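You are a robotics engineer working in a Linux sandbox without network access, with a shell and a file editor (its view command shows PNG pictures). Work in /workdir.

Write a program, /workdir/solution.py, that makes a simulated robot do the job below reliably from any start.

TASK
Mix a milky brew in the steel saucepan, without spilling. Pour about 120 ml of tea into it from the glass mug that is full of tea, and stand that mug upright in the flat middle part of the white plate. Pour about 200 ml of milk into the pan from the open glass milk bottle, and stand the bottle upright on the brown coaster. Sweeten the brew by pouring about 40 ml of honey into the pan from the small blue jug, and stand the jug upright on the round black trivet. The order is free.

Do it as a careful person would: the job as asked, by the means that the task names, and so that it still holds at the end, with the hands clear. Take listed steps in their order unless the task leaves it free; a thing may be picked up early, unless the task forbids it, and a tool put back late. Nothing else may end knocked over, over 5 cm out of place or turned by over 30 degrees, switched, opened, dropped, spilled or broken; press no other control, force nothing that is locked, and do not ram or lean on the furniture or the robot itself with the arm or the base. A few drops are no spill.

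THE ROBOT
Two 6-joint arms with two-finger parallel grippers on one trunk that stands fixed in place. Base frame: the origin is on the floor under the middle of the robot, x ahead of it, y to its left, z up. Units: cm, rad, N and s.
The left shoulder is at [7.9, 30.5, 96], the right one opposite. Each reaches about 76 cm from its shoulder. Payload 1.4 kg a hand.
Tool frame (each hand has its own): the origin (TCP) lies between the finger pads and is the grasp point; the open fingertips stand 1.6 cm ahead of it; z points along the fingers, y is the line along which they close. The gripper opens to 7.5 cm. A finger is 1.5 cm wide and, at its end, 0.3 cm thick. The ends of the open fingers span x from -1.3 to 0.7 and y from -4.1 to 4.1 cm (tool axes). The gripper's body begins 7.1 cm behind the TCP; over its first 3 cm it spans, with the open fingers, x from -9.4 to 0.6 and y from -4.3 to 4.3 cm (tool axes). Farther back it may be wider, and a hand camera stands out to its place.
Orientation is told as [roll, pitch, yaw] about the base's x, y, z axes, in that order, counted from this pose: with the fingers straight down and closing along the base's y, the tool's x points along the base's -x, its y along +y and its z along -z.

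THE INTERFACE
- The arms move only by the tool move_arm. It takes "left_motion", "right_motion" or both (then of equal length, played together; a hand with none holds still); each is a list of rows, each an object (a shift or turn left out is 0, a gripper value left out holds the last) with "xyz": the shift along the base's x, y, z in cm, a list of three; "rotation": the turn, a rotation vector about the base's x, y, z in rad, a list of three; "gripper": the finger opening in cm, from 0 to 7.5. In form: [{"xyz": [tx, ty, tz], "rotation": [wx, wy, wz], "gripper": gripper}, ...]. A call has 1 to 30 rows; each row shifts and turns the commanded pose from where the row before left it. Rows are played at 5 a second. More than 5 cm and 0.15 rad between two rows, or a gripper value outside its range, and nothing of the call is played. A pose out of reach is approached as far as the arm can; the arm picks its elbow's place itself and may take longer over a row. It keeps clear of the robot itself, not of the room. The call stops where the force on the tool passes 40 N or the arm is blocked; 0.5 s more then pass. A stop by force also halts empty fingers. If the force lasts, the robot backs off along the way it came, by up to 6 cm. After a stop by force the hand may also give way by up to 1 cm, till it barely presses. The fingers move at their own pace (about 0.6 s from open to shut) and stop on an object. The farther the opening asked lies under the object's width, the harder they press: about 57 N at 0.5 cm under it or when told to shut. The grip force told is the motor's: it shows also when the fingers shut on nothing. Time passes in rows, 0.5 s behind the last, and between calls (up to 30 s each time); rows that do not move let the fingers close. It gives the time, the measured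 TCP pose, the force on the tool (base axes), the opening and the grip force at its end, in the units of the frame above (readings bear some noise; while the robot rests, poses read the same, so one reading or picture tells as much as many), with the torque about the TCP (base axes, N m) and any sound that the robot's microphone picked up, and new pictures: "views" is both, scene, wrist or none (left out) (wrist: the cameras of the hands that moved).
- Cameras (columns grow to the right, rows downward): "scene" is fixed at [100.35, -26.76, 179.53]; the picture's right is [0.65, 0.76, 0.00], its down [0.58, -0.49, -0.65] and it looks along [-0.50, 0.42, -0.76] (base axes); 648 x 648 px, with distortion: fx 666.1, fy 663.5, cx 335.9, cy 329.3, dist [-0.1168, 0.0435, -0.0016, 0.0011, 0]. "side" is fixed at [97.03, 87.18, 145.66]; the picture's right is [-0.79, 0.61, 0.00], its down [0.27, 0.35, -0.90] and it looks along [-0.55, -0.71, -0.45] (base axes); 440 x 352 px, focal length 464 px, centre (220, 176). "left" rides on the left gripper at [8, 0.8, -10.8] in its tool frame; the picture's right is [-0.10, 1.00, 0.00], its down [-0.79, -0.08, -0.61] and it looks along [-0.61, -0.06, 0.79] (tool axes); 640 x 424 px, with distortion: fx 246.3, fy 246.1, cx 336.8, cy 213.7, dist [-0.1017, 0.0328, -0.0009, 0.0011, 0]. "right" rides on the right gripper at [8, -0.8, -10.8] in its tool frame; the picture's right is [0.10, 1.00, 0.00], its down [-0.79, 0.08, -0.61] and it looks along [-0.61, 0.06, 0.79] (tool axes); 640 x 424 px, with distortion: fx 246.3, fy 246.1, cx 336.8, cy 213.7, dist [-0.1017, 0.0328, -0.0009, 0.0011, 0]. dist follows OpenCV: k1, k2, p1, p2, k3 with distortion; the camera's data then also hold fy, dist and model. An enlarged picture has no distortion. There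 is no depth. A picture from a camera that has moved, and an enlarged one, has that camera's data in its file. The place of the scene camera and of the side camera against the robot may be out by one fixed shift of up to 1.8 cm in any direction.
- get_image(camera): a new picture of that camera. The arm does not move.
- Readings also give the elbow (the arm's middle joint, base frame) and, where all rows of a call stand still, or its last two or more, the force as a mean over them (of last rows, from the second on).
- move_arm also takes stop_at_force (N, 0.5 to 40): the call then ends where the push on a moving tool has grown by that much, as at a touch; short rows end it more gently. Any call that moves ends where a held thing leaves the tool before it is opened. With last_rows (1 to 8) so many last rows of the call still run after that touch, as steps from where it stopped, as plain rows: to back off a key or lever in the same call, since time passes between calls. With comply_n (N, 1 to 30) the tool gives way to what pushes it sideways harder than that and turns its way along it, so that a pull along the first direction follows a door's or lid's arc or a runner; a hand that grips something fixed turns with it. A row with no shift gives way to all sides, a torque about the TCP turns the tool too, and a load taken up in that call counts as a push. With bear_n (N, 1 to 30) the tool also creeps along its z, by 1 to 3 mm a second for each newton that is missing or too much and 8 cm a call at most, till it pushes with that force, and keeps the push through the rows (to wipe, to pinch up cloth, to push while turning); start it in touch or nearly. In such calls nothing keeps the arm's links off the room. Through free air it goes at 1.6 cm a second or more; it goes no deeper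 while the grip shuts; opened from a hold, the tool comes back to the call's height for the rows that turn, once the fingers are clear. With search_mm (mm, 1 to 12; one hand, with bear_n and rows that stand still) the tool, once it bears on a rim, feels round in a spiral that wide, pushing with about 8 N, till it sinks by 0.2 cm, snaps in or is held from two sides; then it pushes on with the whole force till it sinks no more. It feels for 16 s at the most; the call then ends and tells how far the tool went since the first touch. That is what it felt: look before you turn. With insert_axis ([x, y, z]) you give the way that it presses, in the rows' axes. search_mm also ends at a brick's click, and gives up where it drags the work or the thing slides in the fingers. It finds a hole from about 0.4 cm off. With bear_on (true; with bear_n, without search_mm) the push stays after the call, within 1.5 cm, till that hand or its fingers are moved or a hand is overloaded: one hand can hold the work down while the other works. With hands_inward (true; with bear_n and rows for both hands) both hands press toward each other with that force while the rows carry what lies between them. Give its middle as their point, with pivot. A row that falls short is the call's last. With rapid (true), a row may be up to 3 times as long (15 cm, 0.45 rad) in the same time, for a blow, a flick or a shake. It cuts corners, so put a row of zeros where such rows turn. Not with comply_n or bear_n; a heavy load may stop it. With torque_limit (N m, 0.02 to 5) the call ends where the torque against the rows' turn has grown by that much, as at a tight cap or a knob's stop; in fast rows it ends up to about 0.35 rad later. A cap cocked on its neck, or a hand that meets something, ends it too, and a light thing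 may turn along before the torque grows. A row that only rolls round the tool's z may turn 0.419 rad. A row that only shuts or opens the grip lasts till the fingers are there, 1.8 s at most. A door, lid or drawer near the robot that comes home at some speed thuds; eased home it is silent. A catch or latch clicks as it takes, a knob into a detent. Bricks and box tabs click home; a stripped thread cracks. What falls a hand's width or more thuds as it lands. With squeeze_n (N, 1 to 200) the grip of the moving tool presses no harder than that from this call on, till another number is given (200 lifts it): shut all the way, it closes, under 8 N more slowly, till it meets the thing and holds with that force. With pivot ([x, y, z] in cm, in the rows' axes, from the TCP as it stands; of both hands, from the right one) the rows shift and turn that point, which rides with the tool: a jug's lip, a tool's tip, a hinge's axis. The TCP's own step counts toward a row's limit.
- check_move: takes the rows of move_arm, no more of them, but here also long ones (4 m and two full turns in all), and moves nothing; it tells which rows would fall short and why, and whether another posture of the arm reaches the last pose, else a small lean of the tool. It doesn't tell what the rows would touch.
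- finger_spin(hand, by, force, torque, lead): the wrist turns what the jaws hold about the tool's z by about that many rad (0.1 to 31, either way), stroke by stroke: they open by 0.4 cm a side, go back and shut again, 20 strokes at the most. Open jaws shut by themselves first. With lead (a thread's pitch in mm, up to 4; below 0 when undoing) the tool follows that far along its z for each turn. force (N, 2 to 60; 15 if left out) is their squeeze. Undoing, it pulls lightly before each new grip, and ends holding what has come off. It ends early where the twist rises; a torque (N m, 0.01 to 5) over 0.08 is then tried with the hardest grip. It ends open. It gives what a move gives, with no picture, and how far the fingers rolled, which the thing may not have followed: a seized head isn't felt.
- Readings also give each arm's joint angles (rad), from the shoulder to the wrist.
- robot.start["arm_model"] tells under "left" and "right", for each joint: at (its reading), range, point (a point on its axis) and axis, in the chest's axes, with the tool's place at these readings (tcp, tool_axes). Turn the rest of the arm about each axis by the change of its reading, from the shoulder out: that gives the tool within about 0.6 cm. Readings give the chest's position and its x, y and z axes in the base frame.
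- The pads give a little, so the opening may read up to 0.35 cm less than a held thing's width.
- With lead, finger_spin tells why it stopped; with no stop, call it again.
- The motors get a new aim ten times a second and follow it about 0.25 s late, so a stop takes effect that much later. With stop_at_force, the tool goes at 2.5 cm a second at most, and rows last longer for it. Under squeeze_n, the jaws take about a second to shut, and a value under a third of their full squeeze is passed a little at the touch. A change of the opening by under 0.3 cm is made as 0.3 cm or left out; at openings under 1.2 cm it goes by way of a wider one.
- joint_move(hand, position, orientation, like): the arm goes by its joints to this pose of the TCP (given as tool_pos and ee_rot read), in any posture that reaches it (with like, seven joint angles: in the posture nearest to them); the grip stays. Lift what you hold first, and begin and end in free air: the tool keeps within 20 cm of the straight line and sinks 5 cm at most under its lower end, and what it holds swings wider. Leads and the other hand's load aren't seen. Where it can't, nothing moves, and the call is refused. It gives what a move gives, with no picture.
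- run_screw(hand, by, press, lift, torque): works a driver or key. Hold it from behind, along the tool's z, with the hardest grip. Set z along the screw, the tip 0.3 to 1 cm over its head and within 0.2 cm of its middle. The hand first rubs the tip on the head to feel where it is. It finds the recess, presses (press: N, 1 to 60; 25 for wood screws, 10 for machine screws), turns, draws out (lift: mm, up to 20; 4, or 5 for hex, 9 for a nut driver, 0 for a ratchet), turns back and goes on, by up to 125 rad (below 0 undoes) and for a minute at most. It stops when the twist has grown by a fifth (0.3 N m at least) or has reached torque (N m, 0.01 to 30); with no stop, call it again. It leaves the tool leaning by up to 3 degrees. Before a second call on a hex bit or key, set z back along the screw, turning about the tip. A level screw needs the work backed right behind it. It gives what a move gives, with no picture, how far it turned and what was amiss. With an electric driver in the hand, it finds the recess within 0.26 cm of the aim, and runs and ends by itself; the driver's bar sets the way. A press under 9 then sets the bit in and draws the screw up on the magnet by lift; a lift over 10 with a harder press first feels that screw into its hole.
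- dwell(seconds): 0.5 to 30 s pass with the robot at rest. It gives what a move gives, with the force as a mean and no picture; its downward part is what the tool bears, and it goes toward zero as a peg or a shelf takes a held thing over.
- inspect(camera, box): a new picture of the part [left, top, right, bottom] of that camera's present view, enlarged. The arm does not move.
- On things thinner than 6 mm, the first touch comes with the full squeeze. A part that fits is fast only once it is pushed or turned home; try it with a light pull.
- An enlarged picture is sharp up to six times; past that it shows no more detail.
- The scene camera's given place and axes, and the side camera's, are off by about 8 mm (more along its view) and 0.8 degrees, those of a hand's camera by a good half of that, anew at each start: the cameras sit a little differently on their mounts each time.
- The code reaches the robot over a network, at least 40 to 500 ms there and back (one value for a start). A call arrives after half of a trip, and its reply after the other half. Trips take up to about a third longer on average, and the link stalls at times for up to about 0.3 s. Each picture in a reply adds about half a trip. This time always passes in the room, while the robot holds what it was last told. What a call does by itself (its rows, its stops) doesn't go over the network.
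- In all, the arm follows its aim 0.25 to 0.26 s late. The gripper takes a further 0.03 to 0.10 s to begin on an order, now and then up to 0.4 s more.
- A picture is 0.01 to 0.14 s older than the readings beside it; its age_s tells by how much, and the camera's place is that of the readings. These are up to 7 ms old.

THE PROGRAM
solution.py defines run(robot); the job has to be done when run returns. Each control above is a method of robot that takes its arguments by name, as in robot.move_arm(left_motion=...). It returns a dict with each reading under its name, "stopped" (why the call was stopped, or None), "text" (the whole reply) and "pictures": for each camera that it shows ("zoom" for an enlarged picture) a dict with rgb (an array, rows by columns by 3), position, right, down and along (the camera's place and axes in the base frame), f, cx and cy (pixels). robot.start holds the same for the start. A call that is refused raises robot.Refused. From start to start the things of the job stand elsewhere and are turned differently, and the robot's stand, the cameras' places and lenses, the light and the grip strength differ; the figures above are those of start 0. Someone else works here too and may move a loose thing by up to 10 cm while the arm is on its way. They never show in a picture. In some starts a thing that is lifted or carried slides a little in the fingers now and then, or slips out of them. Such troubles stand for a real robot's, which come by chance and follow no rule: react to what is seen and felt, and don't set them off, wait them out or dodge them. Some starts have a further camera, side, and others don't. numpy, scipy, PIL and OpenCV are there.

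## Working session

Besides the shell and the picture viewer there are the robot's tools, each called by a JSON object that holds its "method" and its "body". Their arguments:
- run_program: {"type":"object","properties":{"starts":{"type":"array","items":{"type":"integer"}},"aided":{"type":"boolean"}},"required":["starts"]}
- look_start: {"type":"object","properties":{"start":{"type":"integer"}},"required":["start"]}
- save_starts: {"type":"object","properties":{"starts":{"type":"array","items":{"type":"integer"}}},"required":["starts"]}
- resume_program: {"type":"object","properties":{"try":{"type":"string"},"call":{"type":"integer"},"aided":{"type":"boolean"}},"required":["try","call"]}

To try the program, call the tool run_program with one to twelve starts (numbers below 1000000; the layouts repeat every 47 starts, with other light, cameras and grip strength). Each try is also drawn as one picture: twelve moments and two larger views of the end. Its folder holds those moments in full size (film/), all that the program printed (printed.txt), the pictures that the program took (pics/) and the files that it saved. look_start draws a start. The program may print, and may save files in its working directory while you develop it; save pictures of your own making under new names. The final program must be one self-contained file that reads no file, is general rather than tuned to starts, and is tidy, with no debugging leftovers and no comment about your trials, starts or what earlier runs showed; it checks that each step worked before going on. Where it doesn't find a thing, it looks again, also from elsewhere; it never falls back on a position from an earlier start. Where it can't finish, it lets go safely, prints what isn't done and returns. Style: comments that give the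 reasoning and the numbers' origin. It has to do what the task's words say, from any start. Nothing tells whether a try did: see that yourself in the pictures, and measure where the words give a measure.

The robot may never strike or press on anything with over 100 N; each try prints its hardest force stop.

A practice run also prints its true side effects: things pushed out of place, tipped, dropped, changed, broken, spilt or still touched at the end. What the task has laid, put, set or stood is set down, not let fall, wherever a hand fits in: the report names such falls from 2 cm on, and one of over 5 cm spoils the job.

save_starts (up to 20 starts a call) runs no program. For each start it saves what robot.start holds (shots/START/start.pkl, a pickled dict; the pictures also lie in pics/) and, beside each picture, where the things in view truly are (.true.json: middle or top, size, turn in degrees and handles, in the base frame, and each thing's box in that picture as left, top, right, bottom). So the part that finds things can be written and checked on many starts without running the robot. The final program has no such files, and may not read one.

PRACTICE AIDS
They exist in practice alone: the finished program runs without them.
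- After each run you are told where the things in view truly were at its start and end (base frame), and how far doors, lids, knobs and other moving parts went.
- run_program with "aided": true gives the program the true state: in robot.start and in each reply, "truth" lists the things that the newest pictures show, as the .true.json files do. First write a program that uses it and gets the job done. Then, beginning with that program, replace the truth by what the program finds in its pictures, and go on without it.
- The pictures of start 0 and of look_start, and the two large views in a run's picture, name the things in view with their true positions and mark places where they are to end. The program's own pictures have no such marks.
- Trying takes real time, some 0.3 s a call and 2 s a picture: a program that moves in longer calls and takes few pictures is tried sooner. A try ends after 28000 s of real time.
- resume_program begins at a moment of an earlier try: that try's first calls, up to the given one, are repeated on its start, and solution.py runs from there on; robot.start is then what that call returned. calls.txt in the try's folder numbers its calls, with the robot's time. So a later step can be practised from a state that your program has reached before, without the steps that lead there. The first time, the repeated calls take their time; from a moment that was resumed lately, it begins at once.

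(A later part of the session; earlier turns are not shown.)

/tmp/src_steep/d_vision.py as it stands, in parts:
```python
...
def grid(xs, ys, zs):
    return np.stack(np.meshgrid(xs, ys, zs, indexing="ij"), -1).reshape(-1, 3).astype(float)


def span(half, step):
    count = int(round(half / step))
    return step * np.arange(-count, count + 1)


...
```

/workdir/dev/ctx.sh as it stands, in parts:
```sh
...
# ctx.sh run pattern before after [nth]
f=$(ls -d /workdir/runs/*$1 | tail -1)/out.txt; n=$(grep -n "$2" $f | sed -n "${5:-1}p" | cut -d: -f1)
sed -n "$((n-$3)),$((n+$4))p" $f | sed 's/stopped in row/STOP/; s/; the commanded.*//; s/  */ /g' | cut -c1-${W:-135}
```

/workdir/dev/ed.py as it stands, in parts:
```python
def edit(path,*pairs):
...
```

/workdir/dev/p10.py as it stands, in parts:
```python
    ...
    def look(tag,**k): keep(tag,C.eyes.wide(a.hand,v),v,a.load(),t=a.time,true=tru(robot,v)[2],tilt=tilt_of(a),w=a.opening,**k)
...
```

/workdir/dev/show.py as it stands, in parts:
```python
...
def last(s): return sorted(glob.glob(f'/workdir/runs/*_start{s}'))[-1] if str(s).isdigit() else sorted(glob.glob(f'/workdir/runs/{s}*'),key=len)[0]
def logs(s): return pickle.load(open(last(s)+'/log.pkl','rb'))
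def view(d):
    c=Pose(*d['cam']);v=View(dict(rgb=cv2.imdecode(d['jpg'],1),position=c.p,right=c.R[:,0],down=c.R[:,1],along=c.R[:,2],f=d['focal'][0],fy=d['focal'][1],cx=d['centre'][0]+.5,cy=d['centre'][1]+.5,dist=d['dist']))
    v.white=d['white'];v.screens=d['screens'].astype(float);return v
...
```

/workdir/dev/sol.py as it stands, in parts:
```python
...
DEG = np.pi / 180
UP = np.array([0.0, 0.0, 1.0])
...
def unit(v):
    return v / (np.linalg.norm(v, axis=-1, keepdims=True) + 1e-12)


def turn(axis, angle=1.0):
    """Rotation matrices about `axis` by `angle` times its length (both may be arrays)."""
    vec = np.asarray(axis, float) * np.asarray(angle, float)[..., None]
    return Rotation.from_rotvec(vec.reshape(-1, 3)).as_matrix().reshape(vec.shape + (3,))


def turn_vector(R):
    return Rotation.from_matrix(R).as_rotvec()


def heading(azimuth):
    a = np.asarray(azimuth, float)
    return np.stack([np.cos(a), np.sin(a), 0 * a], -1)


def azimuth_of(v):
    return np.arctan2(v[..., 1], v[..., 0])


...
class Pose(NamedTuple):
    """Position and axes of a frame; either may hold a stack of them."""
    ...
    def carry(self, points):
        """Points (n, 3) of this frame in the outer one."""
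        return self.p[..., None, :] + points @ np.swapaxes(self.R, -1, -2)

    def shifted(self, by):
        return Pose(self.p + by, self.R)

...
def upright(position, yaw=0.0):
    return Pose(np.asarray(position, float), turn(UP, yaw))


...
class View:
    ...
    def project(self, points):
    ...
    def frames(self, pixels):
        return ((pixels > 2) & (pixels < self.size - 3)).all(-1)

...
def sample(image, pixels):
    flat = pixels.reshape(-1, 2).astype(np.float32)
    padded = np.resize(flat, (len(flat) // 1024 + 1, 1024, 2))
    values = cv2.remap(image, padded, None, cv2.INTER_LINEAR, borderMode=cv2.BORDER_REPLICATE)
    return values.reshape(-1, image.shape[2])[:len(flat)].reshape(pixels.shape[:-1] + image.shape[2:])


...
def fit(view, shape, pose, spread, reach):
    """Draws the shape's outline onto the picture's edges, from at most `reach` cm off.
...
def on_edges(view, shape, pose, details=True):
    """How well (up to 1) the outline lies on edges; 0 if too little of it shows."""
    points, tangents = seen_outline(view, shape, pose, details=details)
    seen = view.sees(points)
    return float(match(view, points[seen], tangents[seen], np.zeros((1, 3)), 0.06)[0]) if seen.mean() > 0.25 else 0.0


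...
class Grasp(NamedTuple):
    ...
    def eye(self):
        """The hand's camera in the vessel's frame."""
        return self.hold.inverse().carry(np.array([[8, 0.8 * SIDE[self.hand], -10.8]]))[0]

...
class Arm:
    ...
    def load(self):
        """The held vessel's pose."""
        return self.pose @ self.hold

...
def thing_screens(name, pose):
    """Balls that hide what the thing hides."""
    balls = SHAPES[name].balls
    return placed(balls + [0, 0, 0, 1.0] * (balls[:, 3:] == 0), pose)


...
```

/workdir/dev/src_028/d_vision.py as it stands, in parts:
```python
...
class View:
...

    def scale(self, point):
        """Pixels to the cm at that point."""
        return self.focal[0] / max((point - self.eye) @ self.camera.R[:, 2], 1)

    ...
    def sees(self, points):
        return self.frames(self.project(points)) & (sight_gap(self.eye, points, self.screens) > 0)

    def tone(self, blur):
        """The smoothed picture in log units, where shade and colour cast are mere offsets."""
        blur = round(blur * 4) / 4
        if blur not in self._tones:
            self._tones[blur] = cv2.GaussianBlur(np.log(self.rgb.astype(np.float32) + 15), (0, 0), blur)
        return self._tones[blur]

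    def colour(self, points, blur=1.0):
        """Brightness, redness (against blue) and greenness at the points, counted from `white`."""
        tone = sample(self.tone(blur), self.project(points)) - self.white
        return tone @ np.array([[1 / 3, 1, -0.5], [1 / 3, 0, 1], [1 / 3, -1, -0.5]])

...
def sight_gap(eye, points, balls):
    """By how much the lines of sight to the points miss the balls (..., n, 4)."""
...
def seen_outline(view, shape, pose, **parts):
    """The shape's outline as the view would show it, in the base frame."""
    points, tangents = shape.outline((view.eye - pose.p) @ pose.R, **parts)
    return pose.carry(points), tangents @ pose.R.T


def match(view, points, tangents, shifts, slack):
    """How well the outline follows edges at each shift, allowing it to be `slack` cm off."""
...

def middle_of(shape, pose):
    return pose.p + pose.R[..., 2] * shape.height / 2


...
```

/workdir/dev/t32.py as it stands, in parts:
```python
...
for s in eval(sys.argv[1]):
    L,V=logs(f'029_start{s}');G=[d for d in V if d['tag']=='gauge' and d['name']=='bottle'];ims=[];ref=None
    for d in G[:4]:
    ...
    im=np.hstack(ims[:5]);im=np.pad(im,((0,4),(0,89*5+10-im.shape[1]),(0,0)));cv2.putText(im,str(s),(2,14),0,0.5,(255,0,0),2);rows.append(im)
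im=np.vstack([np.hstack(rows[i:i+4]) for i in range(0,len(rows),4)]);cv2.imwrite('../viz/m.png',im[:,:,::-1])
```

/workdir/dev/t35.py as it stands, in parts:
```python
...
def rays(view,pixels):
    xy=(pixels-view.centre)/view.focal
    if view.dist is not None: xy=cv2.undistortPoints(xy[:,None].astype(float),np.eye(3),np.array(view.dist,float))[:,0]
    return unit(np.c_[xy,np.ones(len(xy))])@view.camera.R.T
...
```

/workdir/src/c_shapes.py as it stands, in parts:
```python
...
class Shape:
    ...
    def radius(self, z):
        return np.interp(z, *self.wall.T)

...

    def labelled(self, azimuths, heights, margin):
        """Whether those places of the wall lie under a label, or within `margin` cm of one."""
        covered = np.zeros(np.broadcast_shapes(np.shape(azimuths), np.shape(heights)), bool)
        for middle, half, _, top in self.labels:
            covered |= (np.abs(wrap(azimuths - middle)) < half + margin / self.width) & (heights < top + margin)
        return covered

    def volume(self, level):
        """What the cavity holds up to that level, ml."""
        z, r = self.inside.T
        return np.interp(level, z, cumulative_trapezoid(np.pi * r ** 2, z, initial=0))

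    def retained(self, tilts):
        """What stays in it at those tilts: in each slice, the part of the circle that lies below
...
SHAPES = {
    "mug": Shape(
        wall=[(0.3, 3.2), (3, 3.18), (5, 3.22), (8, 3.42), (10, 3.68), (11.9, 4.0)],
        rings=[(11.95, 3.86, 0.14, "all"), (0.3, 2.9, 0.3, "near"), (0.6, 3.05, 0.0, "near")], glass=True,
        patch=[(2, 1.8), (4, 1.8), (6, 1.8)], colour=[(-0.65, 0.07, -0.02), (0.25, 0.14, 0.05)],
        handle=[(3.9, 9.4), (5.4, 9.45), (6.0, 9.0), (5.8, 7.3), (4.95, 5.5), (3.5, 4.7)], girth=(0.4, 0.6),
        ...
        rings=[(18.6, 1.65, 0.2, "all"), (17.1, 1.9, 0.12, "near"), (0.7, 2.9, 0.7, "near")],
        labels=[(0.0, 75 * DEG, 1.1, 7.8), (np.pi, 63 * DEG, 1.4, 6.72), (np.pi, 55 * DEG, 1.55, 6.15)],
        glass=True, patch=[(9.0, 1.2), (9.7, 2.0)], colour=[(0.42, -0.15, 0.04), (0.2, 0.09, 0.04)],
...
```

View /workdir/viz/m.png

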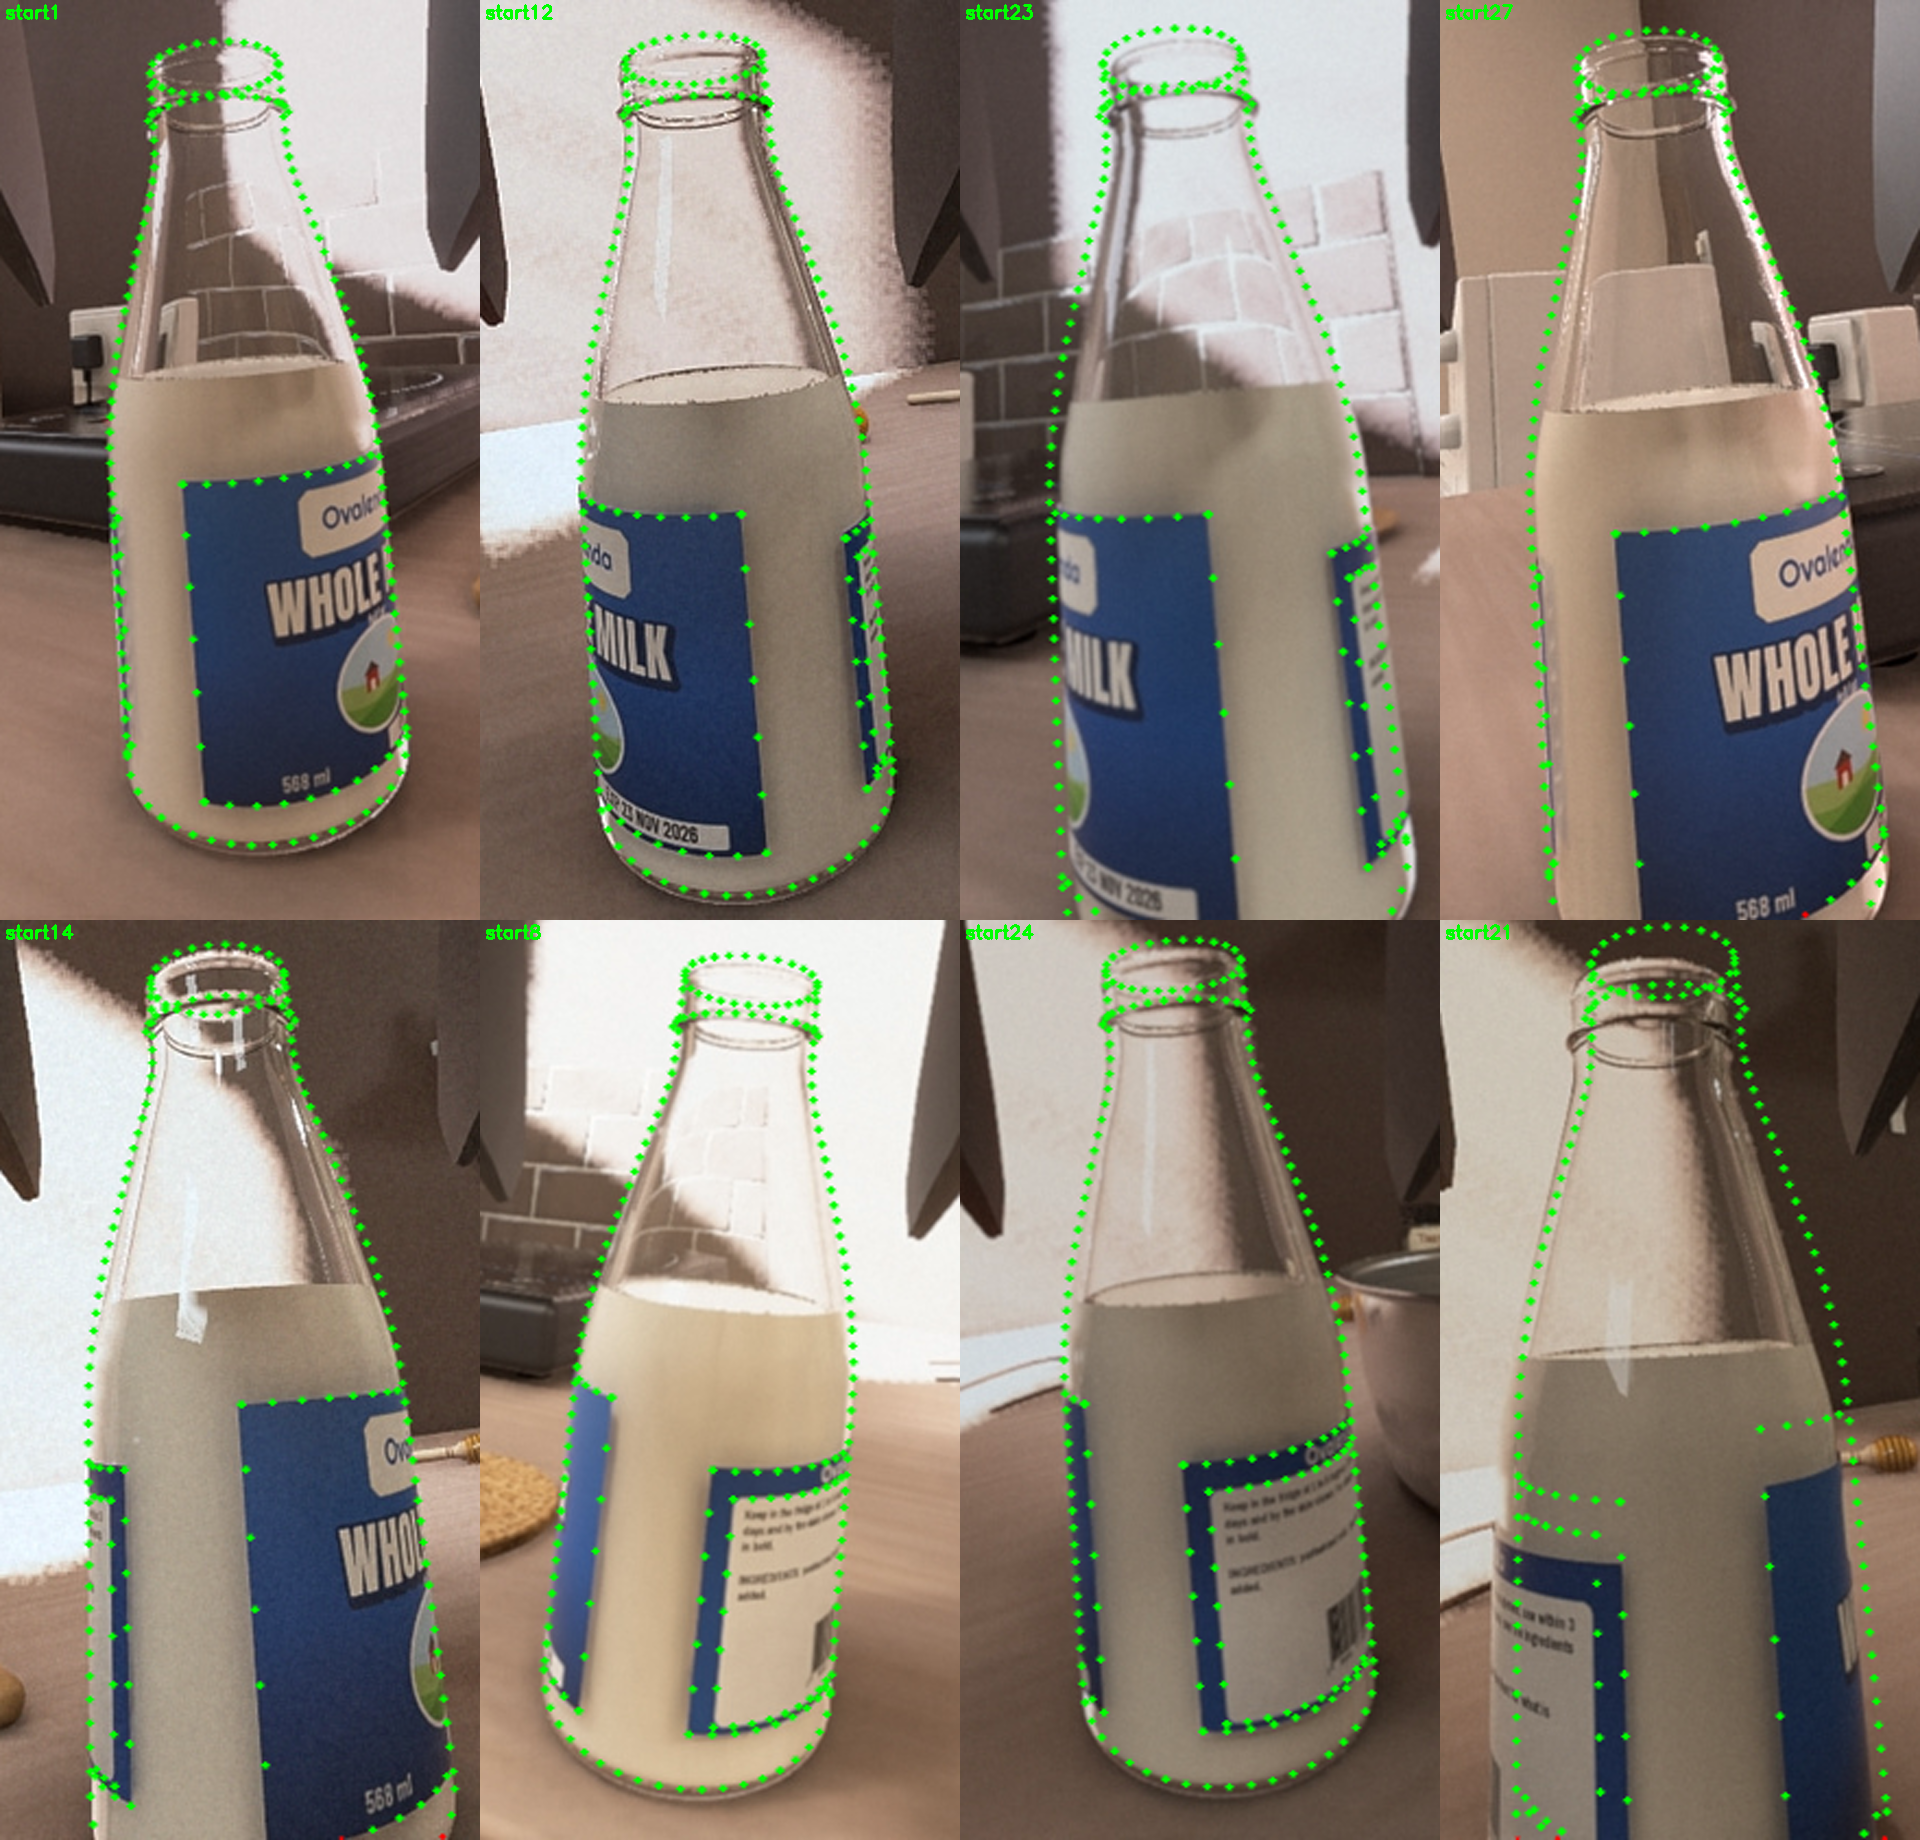

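```bash
cd /workdir/dev; export OMP_NUM_THREADS=1 OPENBLAS_NUM_THREADS=1; cp -r ../src src_029; cat ed.py; cat > /tmp/e1.py <<'EOF'
from ed import edit
edit('d_vision.py',
('''    def scale(self, point):''','''    def rays(self, pixels):
        """The directions in which those pixels (n, 2) look."""
        xy = (pixels - self.centre) / self.focal
        if self.dist is not None:
            xy = cv2.undistortPoints(xy[:, None], np.eye(3), np.array(self.dist, float))[:, 0]
        return unit(np.c_[xy, np.ones(len(xy))]) @ self.camera.R.T

    def scale(self, point):'''),
('''def middle_of(shape, pose):''','''def by_labels(view, shape, guess, reach, turns):
    """Finds the bottle up to `reach` cm and `turns` rad about its axis from a guess. Its glass is faint,
    so the borders of its labels count most: blue inside, and not blue outside."""
    pose = guess
    for step in np.geomspace(reach / 7, 0.05, 2 + (reach > 1)):
        along = unit(pose.p + 4.5 * pose.R[:, 2] - view.eye)  # to the labels' middle
        side = unit(np.cross(along, pose.R[:, 2]))
        shifts = grid(span(reach, step), span(reach, step), span(1.5 * reach, 3 * step)) @ np.array([side, np.cross(side, along), along])
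        tried = []
        for angle in span(turns, 1.3 * step / shape.width):
            turned = pose @ upright(np.zeros(3), angle)
            inner, outer = turned.carry(shape.label_borders(0.7 * step + 0.04))
            seen = view.sees(inner) & (((outer - turned.p) * [1, 1, 0] * unit(view.eye - outer)).sum(1) > 0.25 * shape.width)
            points, tangents = seen_outline(view, shape, turned, details=False)
            plain = view.sees(points) & (np.arange(len(points)) % 2 == 0)
            if seen.any() and plain.any():
                redder = view.colour(outer[seen] + shifts[:, None], 0.75) - view.colour(inner[seen] + shifts[:, None], 0.75)
                scores = np.tanh(redder[..., 1] / 0.3).sum(1) / (seen.sum() + 2) - 0.02 * np.linalg.norm(shifts, axis=1)
                scores += 0.7 * match(view, points[plain], tangents[plain], shifts, 0.8 * step)
                tried.append((scores.max(), turned.shifted(shifts[scores.argmax()])))
        if not tried:
            return guess, 0.0
        sure, pose = max(tried, key=lambda pair: pair[0])
        reach, turns = 1.5 * step, 2 * step / shape.width
    return pose, sure


def plumb(view):
    """The turn that sets the camera level, or None if the picture doesn't tell that to 0.7 degrees.
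    Most straight edges of a kitchen run along the base's axes."""
    grey = np.clip(70 * (view.tone(0.75).mean(-1) - 2.7), 0, 255).astype(np.uint8)
    found = cv2.createLineSegmentDetector(cv2.LSD_REFINE_NONE, 1.0, 0.6, 1.0).detect(grey)[0]
    if found is None:
        return None
    starts, ends = found.reshape(-1, 2, 2).swapaxes(0, 1)
    a, b, length = view.rays(starts), view.rays(ends), np.linalg.norm(ends - starts, axis=1)
    good = (length > 12) & (sight_gap(view.eye, view.eye + 30 * unit(a + b), view.screens) > 0.3)
    normals, middles, length = unit(np.cross(a, b))[good], unit(a + b)[good], length[good]
    errors = grid(span(8, 0.35), span(8, 0.35), span(2.5, 0.5)) * DEG
    axes = turn(errors)
    askew = ((normals @ axes) ** 2 / np.maximum(1 - (middles @ axes) ** 2, 0.05)).min(-1)
    # An edge's ends are good to a quarter pixel, and 25 pixels of edge count as one observation.
    evidence = np.exp(-0.5 * askew / ((0.3 * DEG) ** 2 + (0.25 / length) ** 2)) @ np.minimum(length, 80) / 25
    evidence -= 0.5 * ((errors / DEG / [3.5, 3.5, 1]) ** 2).sum(1)
    weights = np.exp(evidence - evidence.max())
    mean = np.average(errors, 0, weights) * [1, 1, 0]
    return turn(-mean) if np.average(((errors - mean)[:, :2] ** 2).sum(1), 0, weights) < (0.7 * DEG) ** 2 else None


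def middle_of(shape, pose):'''))
edit('c_shapes.py',
('''    def labelled(self, azimuths''','''    def label_borders(self, inset):
        """Points just inside the borders of the two paper labels, and their fellows just outside."""
        sides = [[], []]
        for (middle, half, bottom, top), outward in itertools.product(self.labels[:2], (0, 1)):
            # The blue line at the bottom of the back label is 0.15 cm high.
            out, low = (inset, inset) if outward else (-inset, -min(inset, 0.08))
            sides[outward] += [grid(middle + np.linspace(-1, 1, 13) * (half - 0.1), [bottom - low, top + out], [0]),
                               grid(middle + np.array([-1, 1]) * (half + out / self.width), np.linspace(bottom + 0.4, top - 0.4, 6), [0])]
        places = np.array([np.vstack(side) for side in sides])
        return heading(places[..., 0]) * self.width + places[..., 1:2] * UP

    def labelled(self, azimuths'''))
EOF
python3 /tmp/e1.py 2>&1 || PYTHONPATH=. python3 /tmp/e1.py; ./build.sh spy.py p11.py
cat > t38.py <<'EOF'
from show import *
import time
sh=SHAPES['bottle'];base=list(sh.labels)
data=[]
for r in sorted(glob.glob('/workdir/runs/029*')):
    r=r.split('/')[-1];L,V=logs(r)
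    sel=[d for d in V if d['name']=='bottle' and d['tag'] in('aim','home')]
    for d in sel[:3]:
        v=view(d);p=Pose(*d['pose']);own=copy.copy(v);own.screens=np.vstack([v.screens,thing_screens('bottle',p)])
        t0=time.time();T=plumb(own);t1=time.time()
        if T is None: print(r,'no plumb');continue
        R=T.T@turn(UP,azimuth_of(p.R[:,0]));q0=Pose(p.p+4.5*p.R[:,2]-4.5*R[:,2],R)
        q,s=by_labels(v,sh,q0,2.5,25*DEG);t2=time.time()
        H=turn(UP,azimuth_of(v.camera.R[:,2]))
        print(r,d['tag'],round(s,2),(q.p-q0.p)@H,round(turn_vector(q0.R.T@q.R)[2]/DEG),round(t1-t0,1),round(t2-t1,1),flush=True)
        data.append((d,tuple(q),H))
pickle.dump(data,open('/tmp/t38.pkl','wb'))
EOF
python3 t38.py
```

```text
def edit(path,*pairs):
    path='/workdir/src/'+path if '/' not in path else path
    s=open(path).read()
    for p in pairs:
        if len(p)==2:
            assert s.count(p[0])==1,(path,p[0],s.count(p[0]));s=s.replace(*p)
        else:
            a=s.index(p[0]);b=s.index(p[1],a) if p[1] else len(s);s=s[:a]+p[2]+s[b:]
    open(path,'w').write(s)
Traceback (most recent call last):
  File "/tmp/e1.py", line 1, in <module>
    from ed import edit
ModuleNotFoundError: No module named 'ed'
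029_start1 aim 1.04 [ 0.02 -0.05  0.05] -2 0.2 0.3
029_start1 home 1.01 [ 0.02 -0.05  0.05] -2 0.2 0.3
029_start1 home 1.09 [ 0.02 -0.05  0.05] -1 0.1 0.3
029_start12 aim 1.03 [-0.27  0.04  0.15] 0 0.3 0.3
029_start12 home 1.05 [-0.13  0.04  0.1 ] 1 0.2 0.3
029_start12 home 1.1 [-0.13  0.04  0.1 ] 1 0.4 0.3
029_start14 aim 1.1 [-1.28  0.19 -0.06] 10 0.2 0.3
029_start14 home 1.18 [-1.13  0.19 -0.08] 9 0.2 0.3
029_start14 home 1.16 [-0.84  0.18 -0.07] 8 0.2 0.3
029_start15 aim 1.08 [-0.27  0.03  0.14] 0 0.3 0.3
029_start15 home 1.07 [-0.13  0.05  0.1 ] 2 0.2 0.3
029_start15 home 1.16 [-0.13  0.05  0.1 ] 1 0.2 0.3
029_start16 aim 1.04 [-0.34 -0.02  0.25] 1 0.2 0.3
029_start16 home 1.11 [-0.21 -0.01  0.16] 0 0.3 0.3
029_start16 home 1.14 [0.02 0.   0.05] 0 0.2 0.3
029_start20 no plumb
029_start20 no plumb
029_start20 home 0.99 [ 0.12 -0.05 -0.1 ] -1 0.2 0.3
029_start21 aim 1.12 [-2.68  0.22 -1.1 ] 12 0.2 0.3
029_start21 home 1.18 [-1.66  0.28 -0.83] 8 0.1 0.3
029_start21 home 1.2 [-1.05  0.25 -0.93] 7 0.1 0.3
029_start22 no plumb
029_start22 no plumb
029_start22 home 1.15 [0.02 0.   0.05] 0 0.2 0.3
029_start23 aim 1.03 [0.01 0.   0.05] 0 0.2 0.3
029_start23 home 1.05 [0. 0. 0.] 0 0.1 0.3
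029_start23 home 1.11 [0.03 0.   0.1 ] 0 0.1 0.3
029_start24 aim 0.94 [-0.35  0.09  0.22] 2 0.3 0.3
029_start24 home 1.0 [-0.08 -0.    0.07] -1 0.2 0.3
029_start24 home 1.11 [ 0.02 -0.    0.05] 0 0.2 0.3
029_start27 aim 1.08 [-0.74 -0.19 -0.05] -2 0.2 0.3
029_start27 home 1.2 [-0.75 -0.12 -0.02] 0 0.2 0.3
029_start27 home 1.08 [-0.59 -0.15 -0.02] -1 0.2 0.3
029_start8 aim 1.03 [-0.12  0.    0.1 ] 0 0.1 0.3
029_start8 home 1.04 [-0.12  0.    0.1 ] 0 0.1 0.3
029_start8 home 1.09 [ 0.02 -0.    0.05] 0 0.1 0.3
```

```bash
cd /workdir/dev; export OMP_NUM_THREADS=1 OPENBLAS_NUM_THREADS=1; cat > t39.py <<'EOF'
from show import *
sh=SHAPES['bottle'];base=list(sh.labels)
data=pickle.load(open('/tmp/t38.pkl','rb'))[::2];views=[view(d) for d,_,_ in data]
for dz,sc in itertools.product((0,.07,.14,.2),(0.99,1,1.012,1.025)):
    f=lambda z:4.5+dz+(z-4.5)*sc
    sh.labels=[(m,h,f(b),f(t)) for m,h,b,t in base];E=[];T=[];D=[]
    for v,(d,q,H) in zip(views,data):
        q=Pose(*q).shifted(-dz*UP)
        a,_=fit(v,sh,q,[0.3]*3+[0.002,0.002,0.05],0.25);b,_=fit(v,sh,a,[0.5]*3+[0.05,0.05,0.05],0.25)
        E.append(on_edges(v,sh,a));T.append((b.R[:,2]-a.R[:,2])@H[:,0]/DEG);D.append((a.p-q.p)@H[:,0])
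    print(dz,sc,round(np.mean(E),3),'tilt',np.round([np.mean(T),np.std(T)],2),'depth',np.round([np.mean(D),np.std(D)],2),flush=True)
EOF
python3 t39.py; python3 - <<'EOF'
import json,glob
f=glob.glob('/workdir/shots/1/**/*scene*.true.json',recursive=True)[0]
for t in json.load(open(f)) if isinstance(json.load(open(f)),list) else json.load(open(f)).get('things',[]):
    if 'bottle' in t['name']: print(t)
EOF
```

```text
0 0.99 0.501 tilt [1.54 0.66] depth [0.07 0.07]
0 1 0.514 tilt [1.29 0.64] depth [0.08 0.07]
0 1.012 0.522 tilt [0.92 0.55] depth [0.09 0.08]
0 1.025 0.521 tilt [0.58 0.52] depth [0.1  0.09]
0.07 0.99 0.506 tilt [1.29 0.68] depth [0.04 0.07]
0.07 1 0.517 tilt [0.98 0.62] depth [0.05 0.08]
0.07 1.012 0.524 tilt [0.5  0.46] depth [0.07 0.09]
0.07 1.025 0.524 tilt [0.14 0.42] depth [0.08 0.11]
0.14 0.99 0.511 tilt [0.91 0.62] depth [-0.    0.07]
0.14 1 0.522 tilt [0.67 0.6 ] depth [0.   0.08]
0.14 1.012 0.527 tilt [0.28 0.55] depth [0.02 0.09]
0.14 1.025 0.524 tilt [-0.2   0.47] depth [0.04 0.12]
0.2 0.99 0.521 tilt [0.53 0.55] depth [-0.04  0.07]
0.2 1 0.53 tilt [0.37 0.6 ] depth [-0.03  0.09]
0.2 1.012 0.532 tilt [0.02 0.55] depth [-0.01  0.1 ]
0.2 1.025 0.524 tilt [-0.34  0.52] depth [-0.    0.12]
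{'name': 'glass milk bottle', 'centre': [51.9, 38.1, 99.4], 'size': [7.2, 7.2, 18.8], 'yaw': -1.0, 'tilt': 0, 'foot_top_z': [90.0, 108.8], 'box': [348, 149, 381, 230]}
```

```bash
cd /workdir/dev; export OMP_NUM_THREADS=1 OPENBLAS_NUM_THREADS=1; PYTHONPATH=. python3 - <<'EOF'
from ed import edit
edit('c_shapes.py',('labels=[(0.0, 75 * DEG, 1.1, 7.8), (np.pi, 63 * DEG, 1.4, 6.72), (np.pi, 55 * DEG, 1.55, 6.15)]','labels=[(0.0, 75 * DEG, 1.22, 8.0), (np.pi, 63 * DEG, 1.53, 6.91), (np.pi, 55 * DEG, 1.68, 6.33)]'))
EOF
./build.sh spy.py p11.py
cat > t40.py <<'EOF'
from show import *
from t36 import plumb as pl
sh=SHAPES['bottle'];out={}
for r in sorted(glob.glob('/workdir/runs/029*')):
    r=r.split('/')[-1];L,V=logs(r);G=[d for d in V if d['tag']=='gauge' and d['name']=='bottle']
    own=None;out[r]=[]
    # the hold's lean as plumb would have had it
    d=[d for d in V if d['tag']=='home' and d['name']=='bottle' and d['call']<G[0]['call']][-3];v=view(d);p=Pose(*d['pose']);v.screens=np.vstack([v.screens,thing_screens('bottle',p)])
    up=v.camera.R.T@turn(pl(v)[0])[:,2]
    for d in G:
        v=view(d);p=Pose(*d['pose']);u=v.camera.R@up;T=turn(np.cross(p.R[:,2],u));R=T@p.R
        q0=Pose(p.p+7*p.R[:,2]-7*R[:,2],R);q,s=by_labels(v,sh,q0,1.5,14*DEG)
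        b,_=fit(v,sh,q,[0.3]*3+[0.05,0.05,0.05],0.25);H=turn(UP,azimuth_of(v.camera.R[:,2]))
        print(r,round(s,2),(q.p-q0.p)@H,round(turn_vector(q0.R.T@q.R)[2]/DEG),'free tilt',(b.R[:,2]-q.R[:,2])@H[:,:2]/DEG,flush=True)
        # level the view
        W=turn(np.cross(u,p.R[:,2]));d=dict(d,cam=(d['cam'][0],W@d['cam'][1]),pose=(v.eye+W@(q.p-v.eye),W@q.R));out[r].append(d)
pickle.dump(out,open('/tmp/t40.pkl','wb'))
EOF
python3 t40.py
```

```text
029_start1 0.99 [-0.15 -0.11 -0.05] -2 free tilt [ 0.99 -1.34]
029_start1 0.95 [-0.01 -0.26 -0.05] -4 free tilt [ 2.11 -1.4 ]
029_start12 0.88 [-0.16 -0.16 -0.2 ] -1 free tilt [2.5  0.16]
029_start12 0.87 [ 0.83 -0.43  0.13] -4 free tilt [1.22 0.23]
029_start14 0.99 [-0.15 -0.06 -0.07] 14 free tilt [1.1  1.42]
029_start14 1.02 [-0.3  -0.05 -0.13] 16 free tilt [0.57 1.39]
029_start14 1.09 [-0.31 -0.1  -0.12] 15 free tilt [-1.02  1.08]
029_start15 1.01 [-0.01 -0.06 -0.15] 2 free tilt [3.59 0.06]
029_start15 0.98 [ 0.01 -0.05 -0.15] 3 free tilt [3.09 0.15]
029_start16 0.98 [-0.   -0.11 -0.1 ] -1 free tilt [3.07 0.7 ]
029_start16 0.98 [ 0.   -0.05 -0.05] 0 free tilt [2.7  2.29]
029_start16 0.99 [-0.   -0.05 -0.05] 1 free tilt [2.77 2.17]
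029_start20 0.94 [-0.02 -0.05 -0.15] 6 free tilt [4.79 1.59]
029_start20 0.95 [-0.01  0.   -0.1 ] 7 free tilt [3.   2.42]
029_start21 1.1 [-0.8   0.04  0.03] 11 free tilt [0.85 0.02]
029_start21 0.94 [-0.5   0.09  0.01] 13 free tilt [1.14 0.69]
029_start21 0.94 [-0.65  0.03  0.05] 12 free tilt [1.17 0.49]
029_start22 0.84 [-0.32 -0.1  -0.08] 0 free tilt [4.55 1.32]
029_start22 0.92 [-0.32 -0.05 -0.08] 2 free tilt [5.12 0.22]
029_start22 0.91 [-0.32 -0.05 -0.08] 2 free tilt [5.21 0.25]
029_start23 1.06 [-0.14  0.1  -0.17] 1 free tilt [ 0.25 -0.15]
029_start23 0.95 [-0.14  0.05 -0.12] 1 free tilt [ 0.08 -0.21]
029_start23 0.94 [-0.14  0.05 -0.11] 0 free tilt [-0.02 -0.15]
029_start24 0.87 [-0.16 -0.16 -0.1 ] 1 free tilt [2.81 0.8 ]
029_start24 0.8 [-0.01 -0.21 -0.11] 0 free tilt [1.72 0.45]
029_start24 0.81 [-0.16 -0.21 -0.1 ] 0 free tilt [2.11 0.36]
029_start24 0.81 [-0.17 -0.16 -0.09] 1 free tilt [2.41 0.34]
029_start24 0.79 [-0.01 -0.16 -0.11] 1 free tilt [0.84 0.22]
029_start27 1.14 [-0.14 -0.16  0.02] -2 free tilt [3.05 1.1 ]
029_start27 1.07 [-0.14 -0.22 -0.03] -2 free tilt [3.14 1.24]
029_start27 1.1 [-0.14 -0.22  0.02] -3 free tilt [3.17 1.2 ]
029_start8 0.86 [-0.01  0.05 -0.1 ] -1 free tilt [ 4.48 -0.71]
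029_start8 0.8 [ 0.14  0.01 -0.12] -2 free tilt [ 1.99 -0.11]
029_start8 0.77 [-0.   -0.05 -0.05] 7 free tilt [1.67 0.13]
```

```bash
cd /workdir/dev; export OMP_NUM_THREADS=1 OPENBLAS_NUM_THREADS=1; cat > t41.py <<'EOF'
from show import *
sh=SHAPES['bottle'];D=pickle.load(open('/tmp/t40.pkl','rb'))
levels=np.arange(0.8,12.5,0.03)
def strip(v,pose):
    az=azimuth_of((v.eye-pose.p)@pose.R)+span(66*DEG,1.5*DEG);outward=heading(az)*(sh.radius(levels)-0.25)[:,None,None]
    heights=levels[:,None]-outward@pose.R[2]/pose.R[2,2]
    return sample(v.rgb,v.project(pose.carry(outward+heights[...,None]*UP)))[::-1],sh.labelled(az,heights,0.0)[::-1]
ims=[]
for r,G in D.items():
    for k,d in enumerate(G):
        v=view(d);p=Pose(*d['pose'])
        for _ in range(2): p,_=fit(v,sh,p,[0.3]*3+[0.05,0.05,0.05],0.3)
        d['pose']=tuple(p)
        im,m=strip(v,p);im=cv2.resize(im,None,fx=1.2,fy=1);m=cv2.resize(m.astype(np.uint8)*255,None,fx=1.2,fy=1)
        im[cv2.Canny(m,1,2)>0]=(0,255,0)
        for z in range(1,13): y=len(levels)-1-int((z-0.8)/0.03);im[y,:6+6*(z%5==0)]=(255,0,0)
        cv2.putText(im,f'{r[9:]}/{k}',(12,14),0,0.5,(255,255,0),2);ims.append(im)
pickle.dump(D,open('/tmp/t41.pkl','wb'))
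ims+=[0*ims[0]]*(-len(ims)%17)
cv2.imwrite('../viz/m.png',np.vstack([np.hstack(ims[i:i+17]) for i in range(0,len(ims),17)])[:,:,::-1])
EOF
python3 t41.py
```

```text
(no output)
```

View /workdir/viz/m.png

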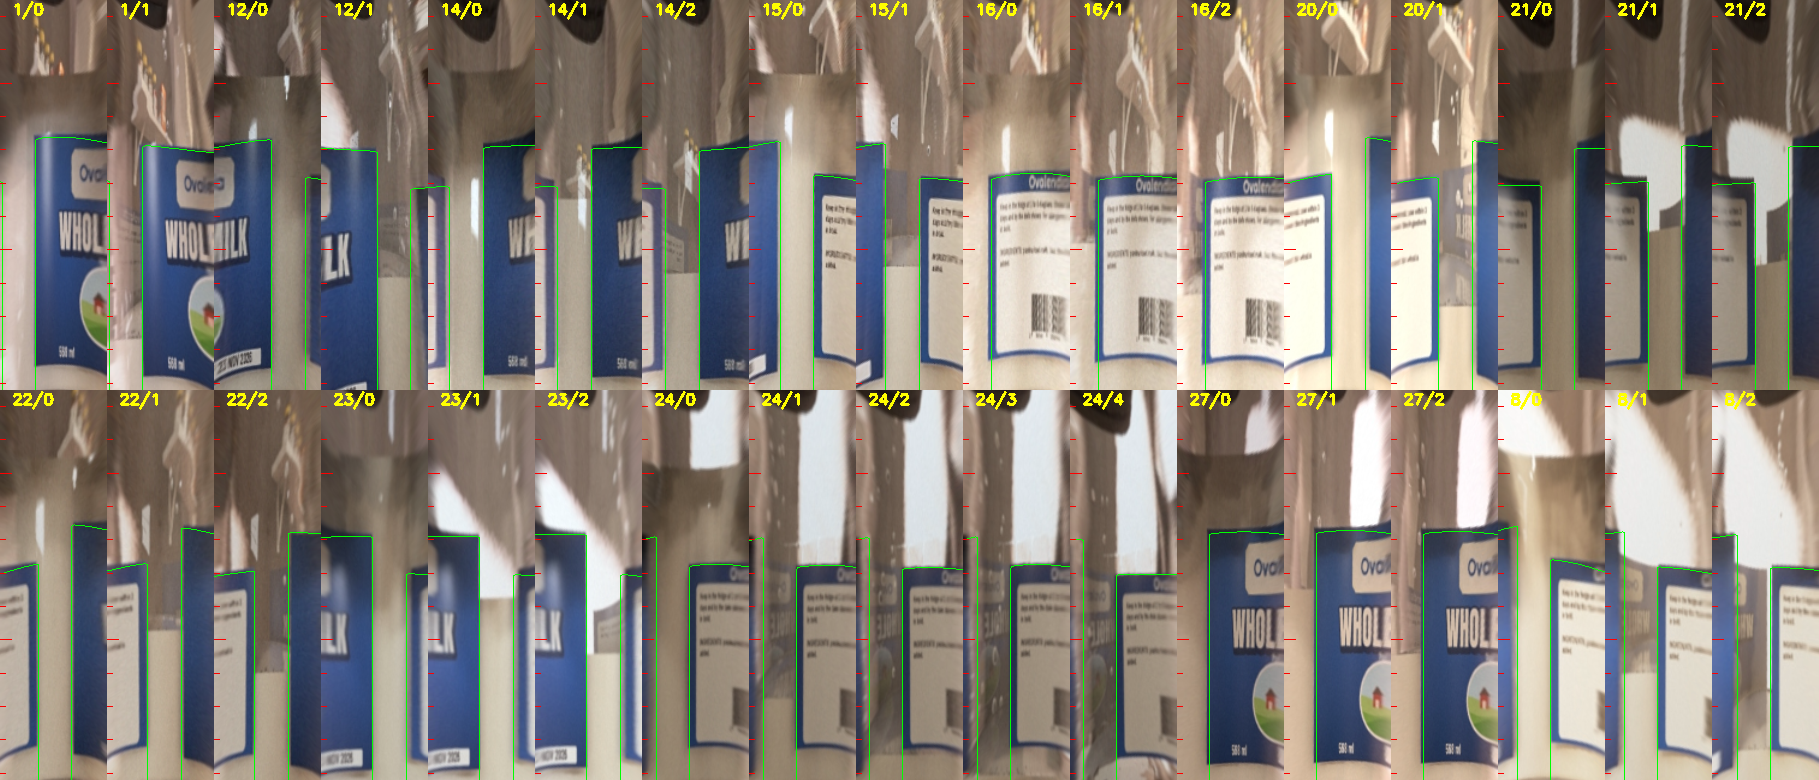

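```bash
cd /workdir/dev; export OMP_NUM_THREADS=1 OPENBLAS_NUM_THREADS=1; cat > t42.py <<'EOF'
from show import *
from scipy.ndimage import uniform_filter1d as box
sh=SHAPES['bottle'];D=pickle.load(open('/tmp/t41.pkl','rb'))
TR={1:[10.33,2.36],12:[10.25,4.19],14:[10.46,6.56,4.34],15:[10.3,4.55],16:[10.3,5.24,3.7],20:[10.25,3.35],21:[10.46,5.63,4.6],22:[10.49,5.3,4.04],23:[10.52,6.26,4.6],24:[10.19,3.29],27:[10.55,6.56,4.6],8:[10.55,4.04,1.73]}
levels=np.arange(1.3,12,0.03)
def wall(v,pose,az,inset=0.1):
    outward=heading(az)*(sh.radius(levels)-inset)[:,None,None]
    heights=levels[:,None]-outward@pose.R[2]/pose.R[2,2];P=pose.carry(outward+heights[...,None]*UP)
    return v.colour(P,0.75),~sh.labelled(az,heights,0.25)&v.frames(v.project(P))
def up(a,n): return a[np.clip(np.arange(len(a))+n,0,len(a)-1)]
def mean(a,b): return (a*b).sum(1)/(b.sum(1)+2)
N=lambda a:np.linalg.norm(a,axis=-1)
for s,T in TR.items():
    G=D[f'029_start{s}'];row=[]
    for k,z in enumerate(T):
        v=view(G[k]);p=Pose(*G[k]['pose']);az=azimuth_of((v.eye-p.p)@p.R)+span(57*DEG,3*DEG)
        c,bare=wall(v,p,az);res=[]
        step=up(c,3)-up(c,-3)
        if k==0:
            e=np.tanh(N(step)/0.1);below=np.tanh(N(up(c,-4)-up(c,-10))/0.1)
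            S=[mean(e,bare),mean(e-0.7*below,bare),mean(np.tanh(N(step-(up(c,-4)-up(c,-10)))/0.1)-0.7*below,bare)]
        else:
            r,_=wall(view(G[0]),Pose(*G[0]['pose']),az);d=c-r
            bare=bare&bare[(levels<6)].all(0)
            e=np.tanh((N(up(d,3)-up(d,-3))/0.08)**2)
            acc=lambda e:up(np.maximum.accumulate(e,0),-10)*(np.arange(len(e))>=10)[:,None]
            e1=np.tanh((N(step)/0.08)**2)
            ch=np.tanh((N(d-d[:12].mean(0))/0.15)**2)
            above=up(box(ch,24,0),14);blw=up(box(ch,24,0),-14)
            S=[mean(e1-acc(e1),bare),mean(e-acc(e),bare),mean(above-acc(ch),bare),mean(0.5*(e1-acc(np.minimum(e,e1)))+0.5*(above-blw),bare)]
        for sc in S:
            near=np.abs(levels-z)<0.35;i=np.where(near,sc,-9).argmax()
            res.append(f'{levels[i]-z:+.2f}:{sc[i]:.2f}/{sc[np.abs(levels-z)>0.5].max():.2f}')
        print(s,k,int(bare[100].sum()),*res)
tilts=np.arange(110,30,-0.5)*DEG;stays=sh.retained(tilts)
for s,T in TR.items():
    tops=[float(l.split()[2]) for l in open(last(f'029_start{s}')+'/out.txt') if l.startswith('top bottle')]
    print(s,[(t,round(float(sh.volume(z))),round(t-np.interp(sh.volume(z),stays,tilts)/DEG,1)) for t,z in zip(tops,T[1:])])
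EOF
python3 t42.py
```

```text
1 0 11 -0.15:0.78/0.61 -0.18:0.59/0.36 -0.18:0.61/0.29
1 1 11 +0.02:0.48/0.25 +0.02:0.42/0.25 +0.23:0.44/0.33 +0.02:0.54/0.27
12 0 12 -0.13:0.86/0.51 -0.13:0.65/0.26 -0.13:0.66/0.29
12 1 11 +0.02:0.75/0.03 -0.01:0.59/0.07 +0.17:0.53/0.12 +0.05:0.68/0.06
14 0 11 -0.28:0.80/0.69 -0.25:0.58/0.37 -0.28:0.58/0.31
14 1 12 -0.10:0.46/0.08 -0.10:0.43/0.08 -0.16:0.27/0.14 -0.13:0.47/0.08
14 2 11 -0.07:0.70/0.04 -0.07:0.60/0.05 -0.10:0.74/0.33 -0.10:0.75/0.14
15 0 12 -0.06:0.85/0.52 -0.09:0.66/0.25 -0.09:0.66/0.26
15 1 12 -0.04:0.80/0.02 -0.04:0.76/0.03 +0.20:0.80/0.29 -0.01:0.80/0.13
16 0 8 -0.09:0.70/0.52 -0.09:0.54/0.24 -0.09:0.55/0.25
16 1 8 -0.04:0.40/0.06 -0.04:0.40/0.12 +0.17:0.53/0.10 -0.04:0.56/0.05
16 2 8 +0.00:0.46/0.10 +0.00:0.41/0.13 +0.24:0.51/0.14 +0.00:0.51/0.08
20 0 11 -0.07:0.76/0.58 -0.07:0.62/0.25 -0.07:0.59/0.24
20 1 11 -0.01:0.80/0.02 -0.01:0.79/0.02 +0.23:0.77/0.26 +0.02:0.79/0.12
21 0 11 -0.22:0.68/0.59 -0.25:0.44/0.41 -0.25:0.49/0.33
21 1 11 -0.01:0.75/0.03 -0.07:0.70/0.06 -0.01:0.78/0.32 -0.07:0.78/0.15
21 2 11 +0.03:0.73/0.03 +0.00:0.65/0.06 +0.06:0.80/0.31 -0.03:0.78/0.13
22 0 12 -0.13:0.63/0.48 -0.13:0.37/0.21 -0.16:0.38/0.24
22 1 11 -0.04:0.76/0.02 -0.04:0.73/0.04 +0.20:0.79/0.28 -0.01:0.79/0.13
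22 2 11 +0.08:0.70/0.04 -0.04:0.61/0.06 +0.23:0.76/0.24 +0.05:0.73/0.09
23 0 11 -0.16:0.78/0.39 -0.16:0.62/0.23 -0.19:0.59/0.27
23 1 11 -0.16:0.44/0.10 -0.10:0.77/0.01 -0.10:0.83/0.42 -0.13:0.81/0.30
23 2 11 -0.03:0.81/0.01 -0.03:0.80/0.01 -0.06:0.80/0.34 -0.06:0.81/0.17
24 0 12 -0.10:0.90/0.54 -0.16:0.61/0.32 -0.16:0.61/0.33
24 1 12 -0.01:0.76/0.05 -0.01:0.77/0.03 +0.20:0.73/0.23 +0.02:0.76/0.10
27 0 10 -0.10:0.88/0.47 -0.16:0.66/0.26 -0.16:0.67/0.25
27 1 10 -0.07:0.52/0.02 -0.10:0.57/0.02 +0.14:0.46/0.14 -0.07:0.52/0.06
27 2 10 -0.06:0.67/0.03 -0.03:0.64/0.02 -0.06:0.55/0.23 -0.06:0.63/0.11
8 0 11 -0.10:0.93/0.44 -0.16:0.74/0.18 -0.16:0.72/0.16
8 1 11 -0.01:0.81/0.01 -0.01:0.80/0.02 +0.20:0.82/0.23 +0.02:0.80/0.11
8 2 12 +0.02:0.73/-0.06 +0.05:0.75/-0.00 +0.26:0.73/0.22 +0.02:0.70/0.04
1 [(91.1, 60, np.float64(-0.9))]
12 [(88.1, 125, np.float64(0.3))]
14 [(86.8, 208, np.float64(3.7)), (90.9, 130, np.float64(3.4))]
15 [(88.2, 137, np.float64(1.1))]
16 [(88.4, 162, np.float64(2.7)), (90.5, 108, np.float64(1.6))]
20 [(90.3, 95, np.float64(0.7))]
21 [(85.9, 176, np.float64(1.0)), (87.2, 139, np.float64(0.2))]
22 [(87.9, 164, np.float64(2.3)), (89.3, 119, np.float64(1.2))]
23 [(87.3, 198, np.float64(3.6)), (90.6, 139, np.float64(3.6))]
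24 [(88.5, 93, np.float64(-1.3))]
27 [(87.0, 208, np.float64(3.9)), (90.6, 139, np.float64(3.6))]
8 [(88.2, 119, np.float64(0.1)), (94.0, 38, np.float64(-0.0))]
```

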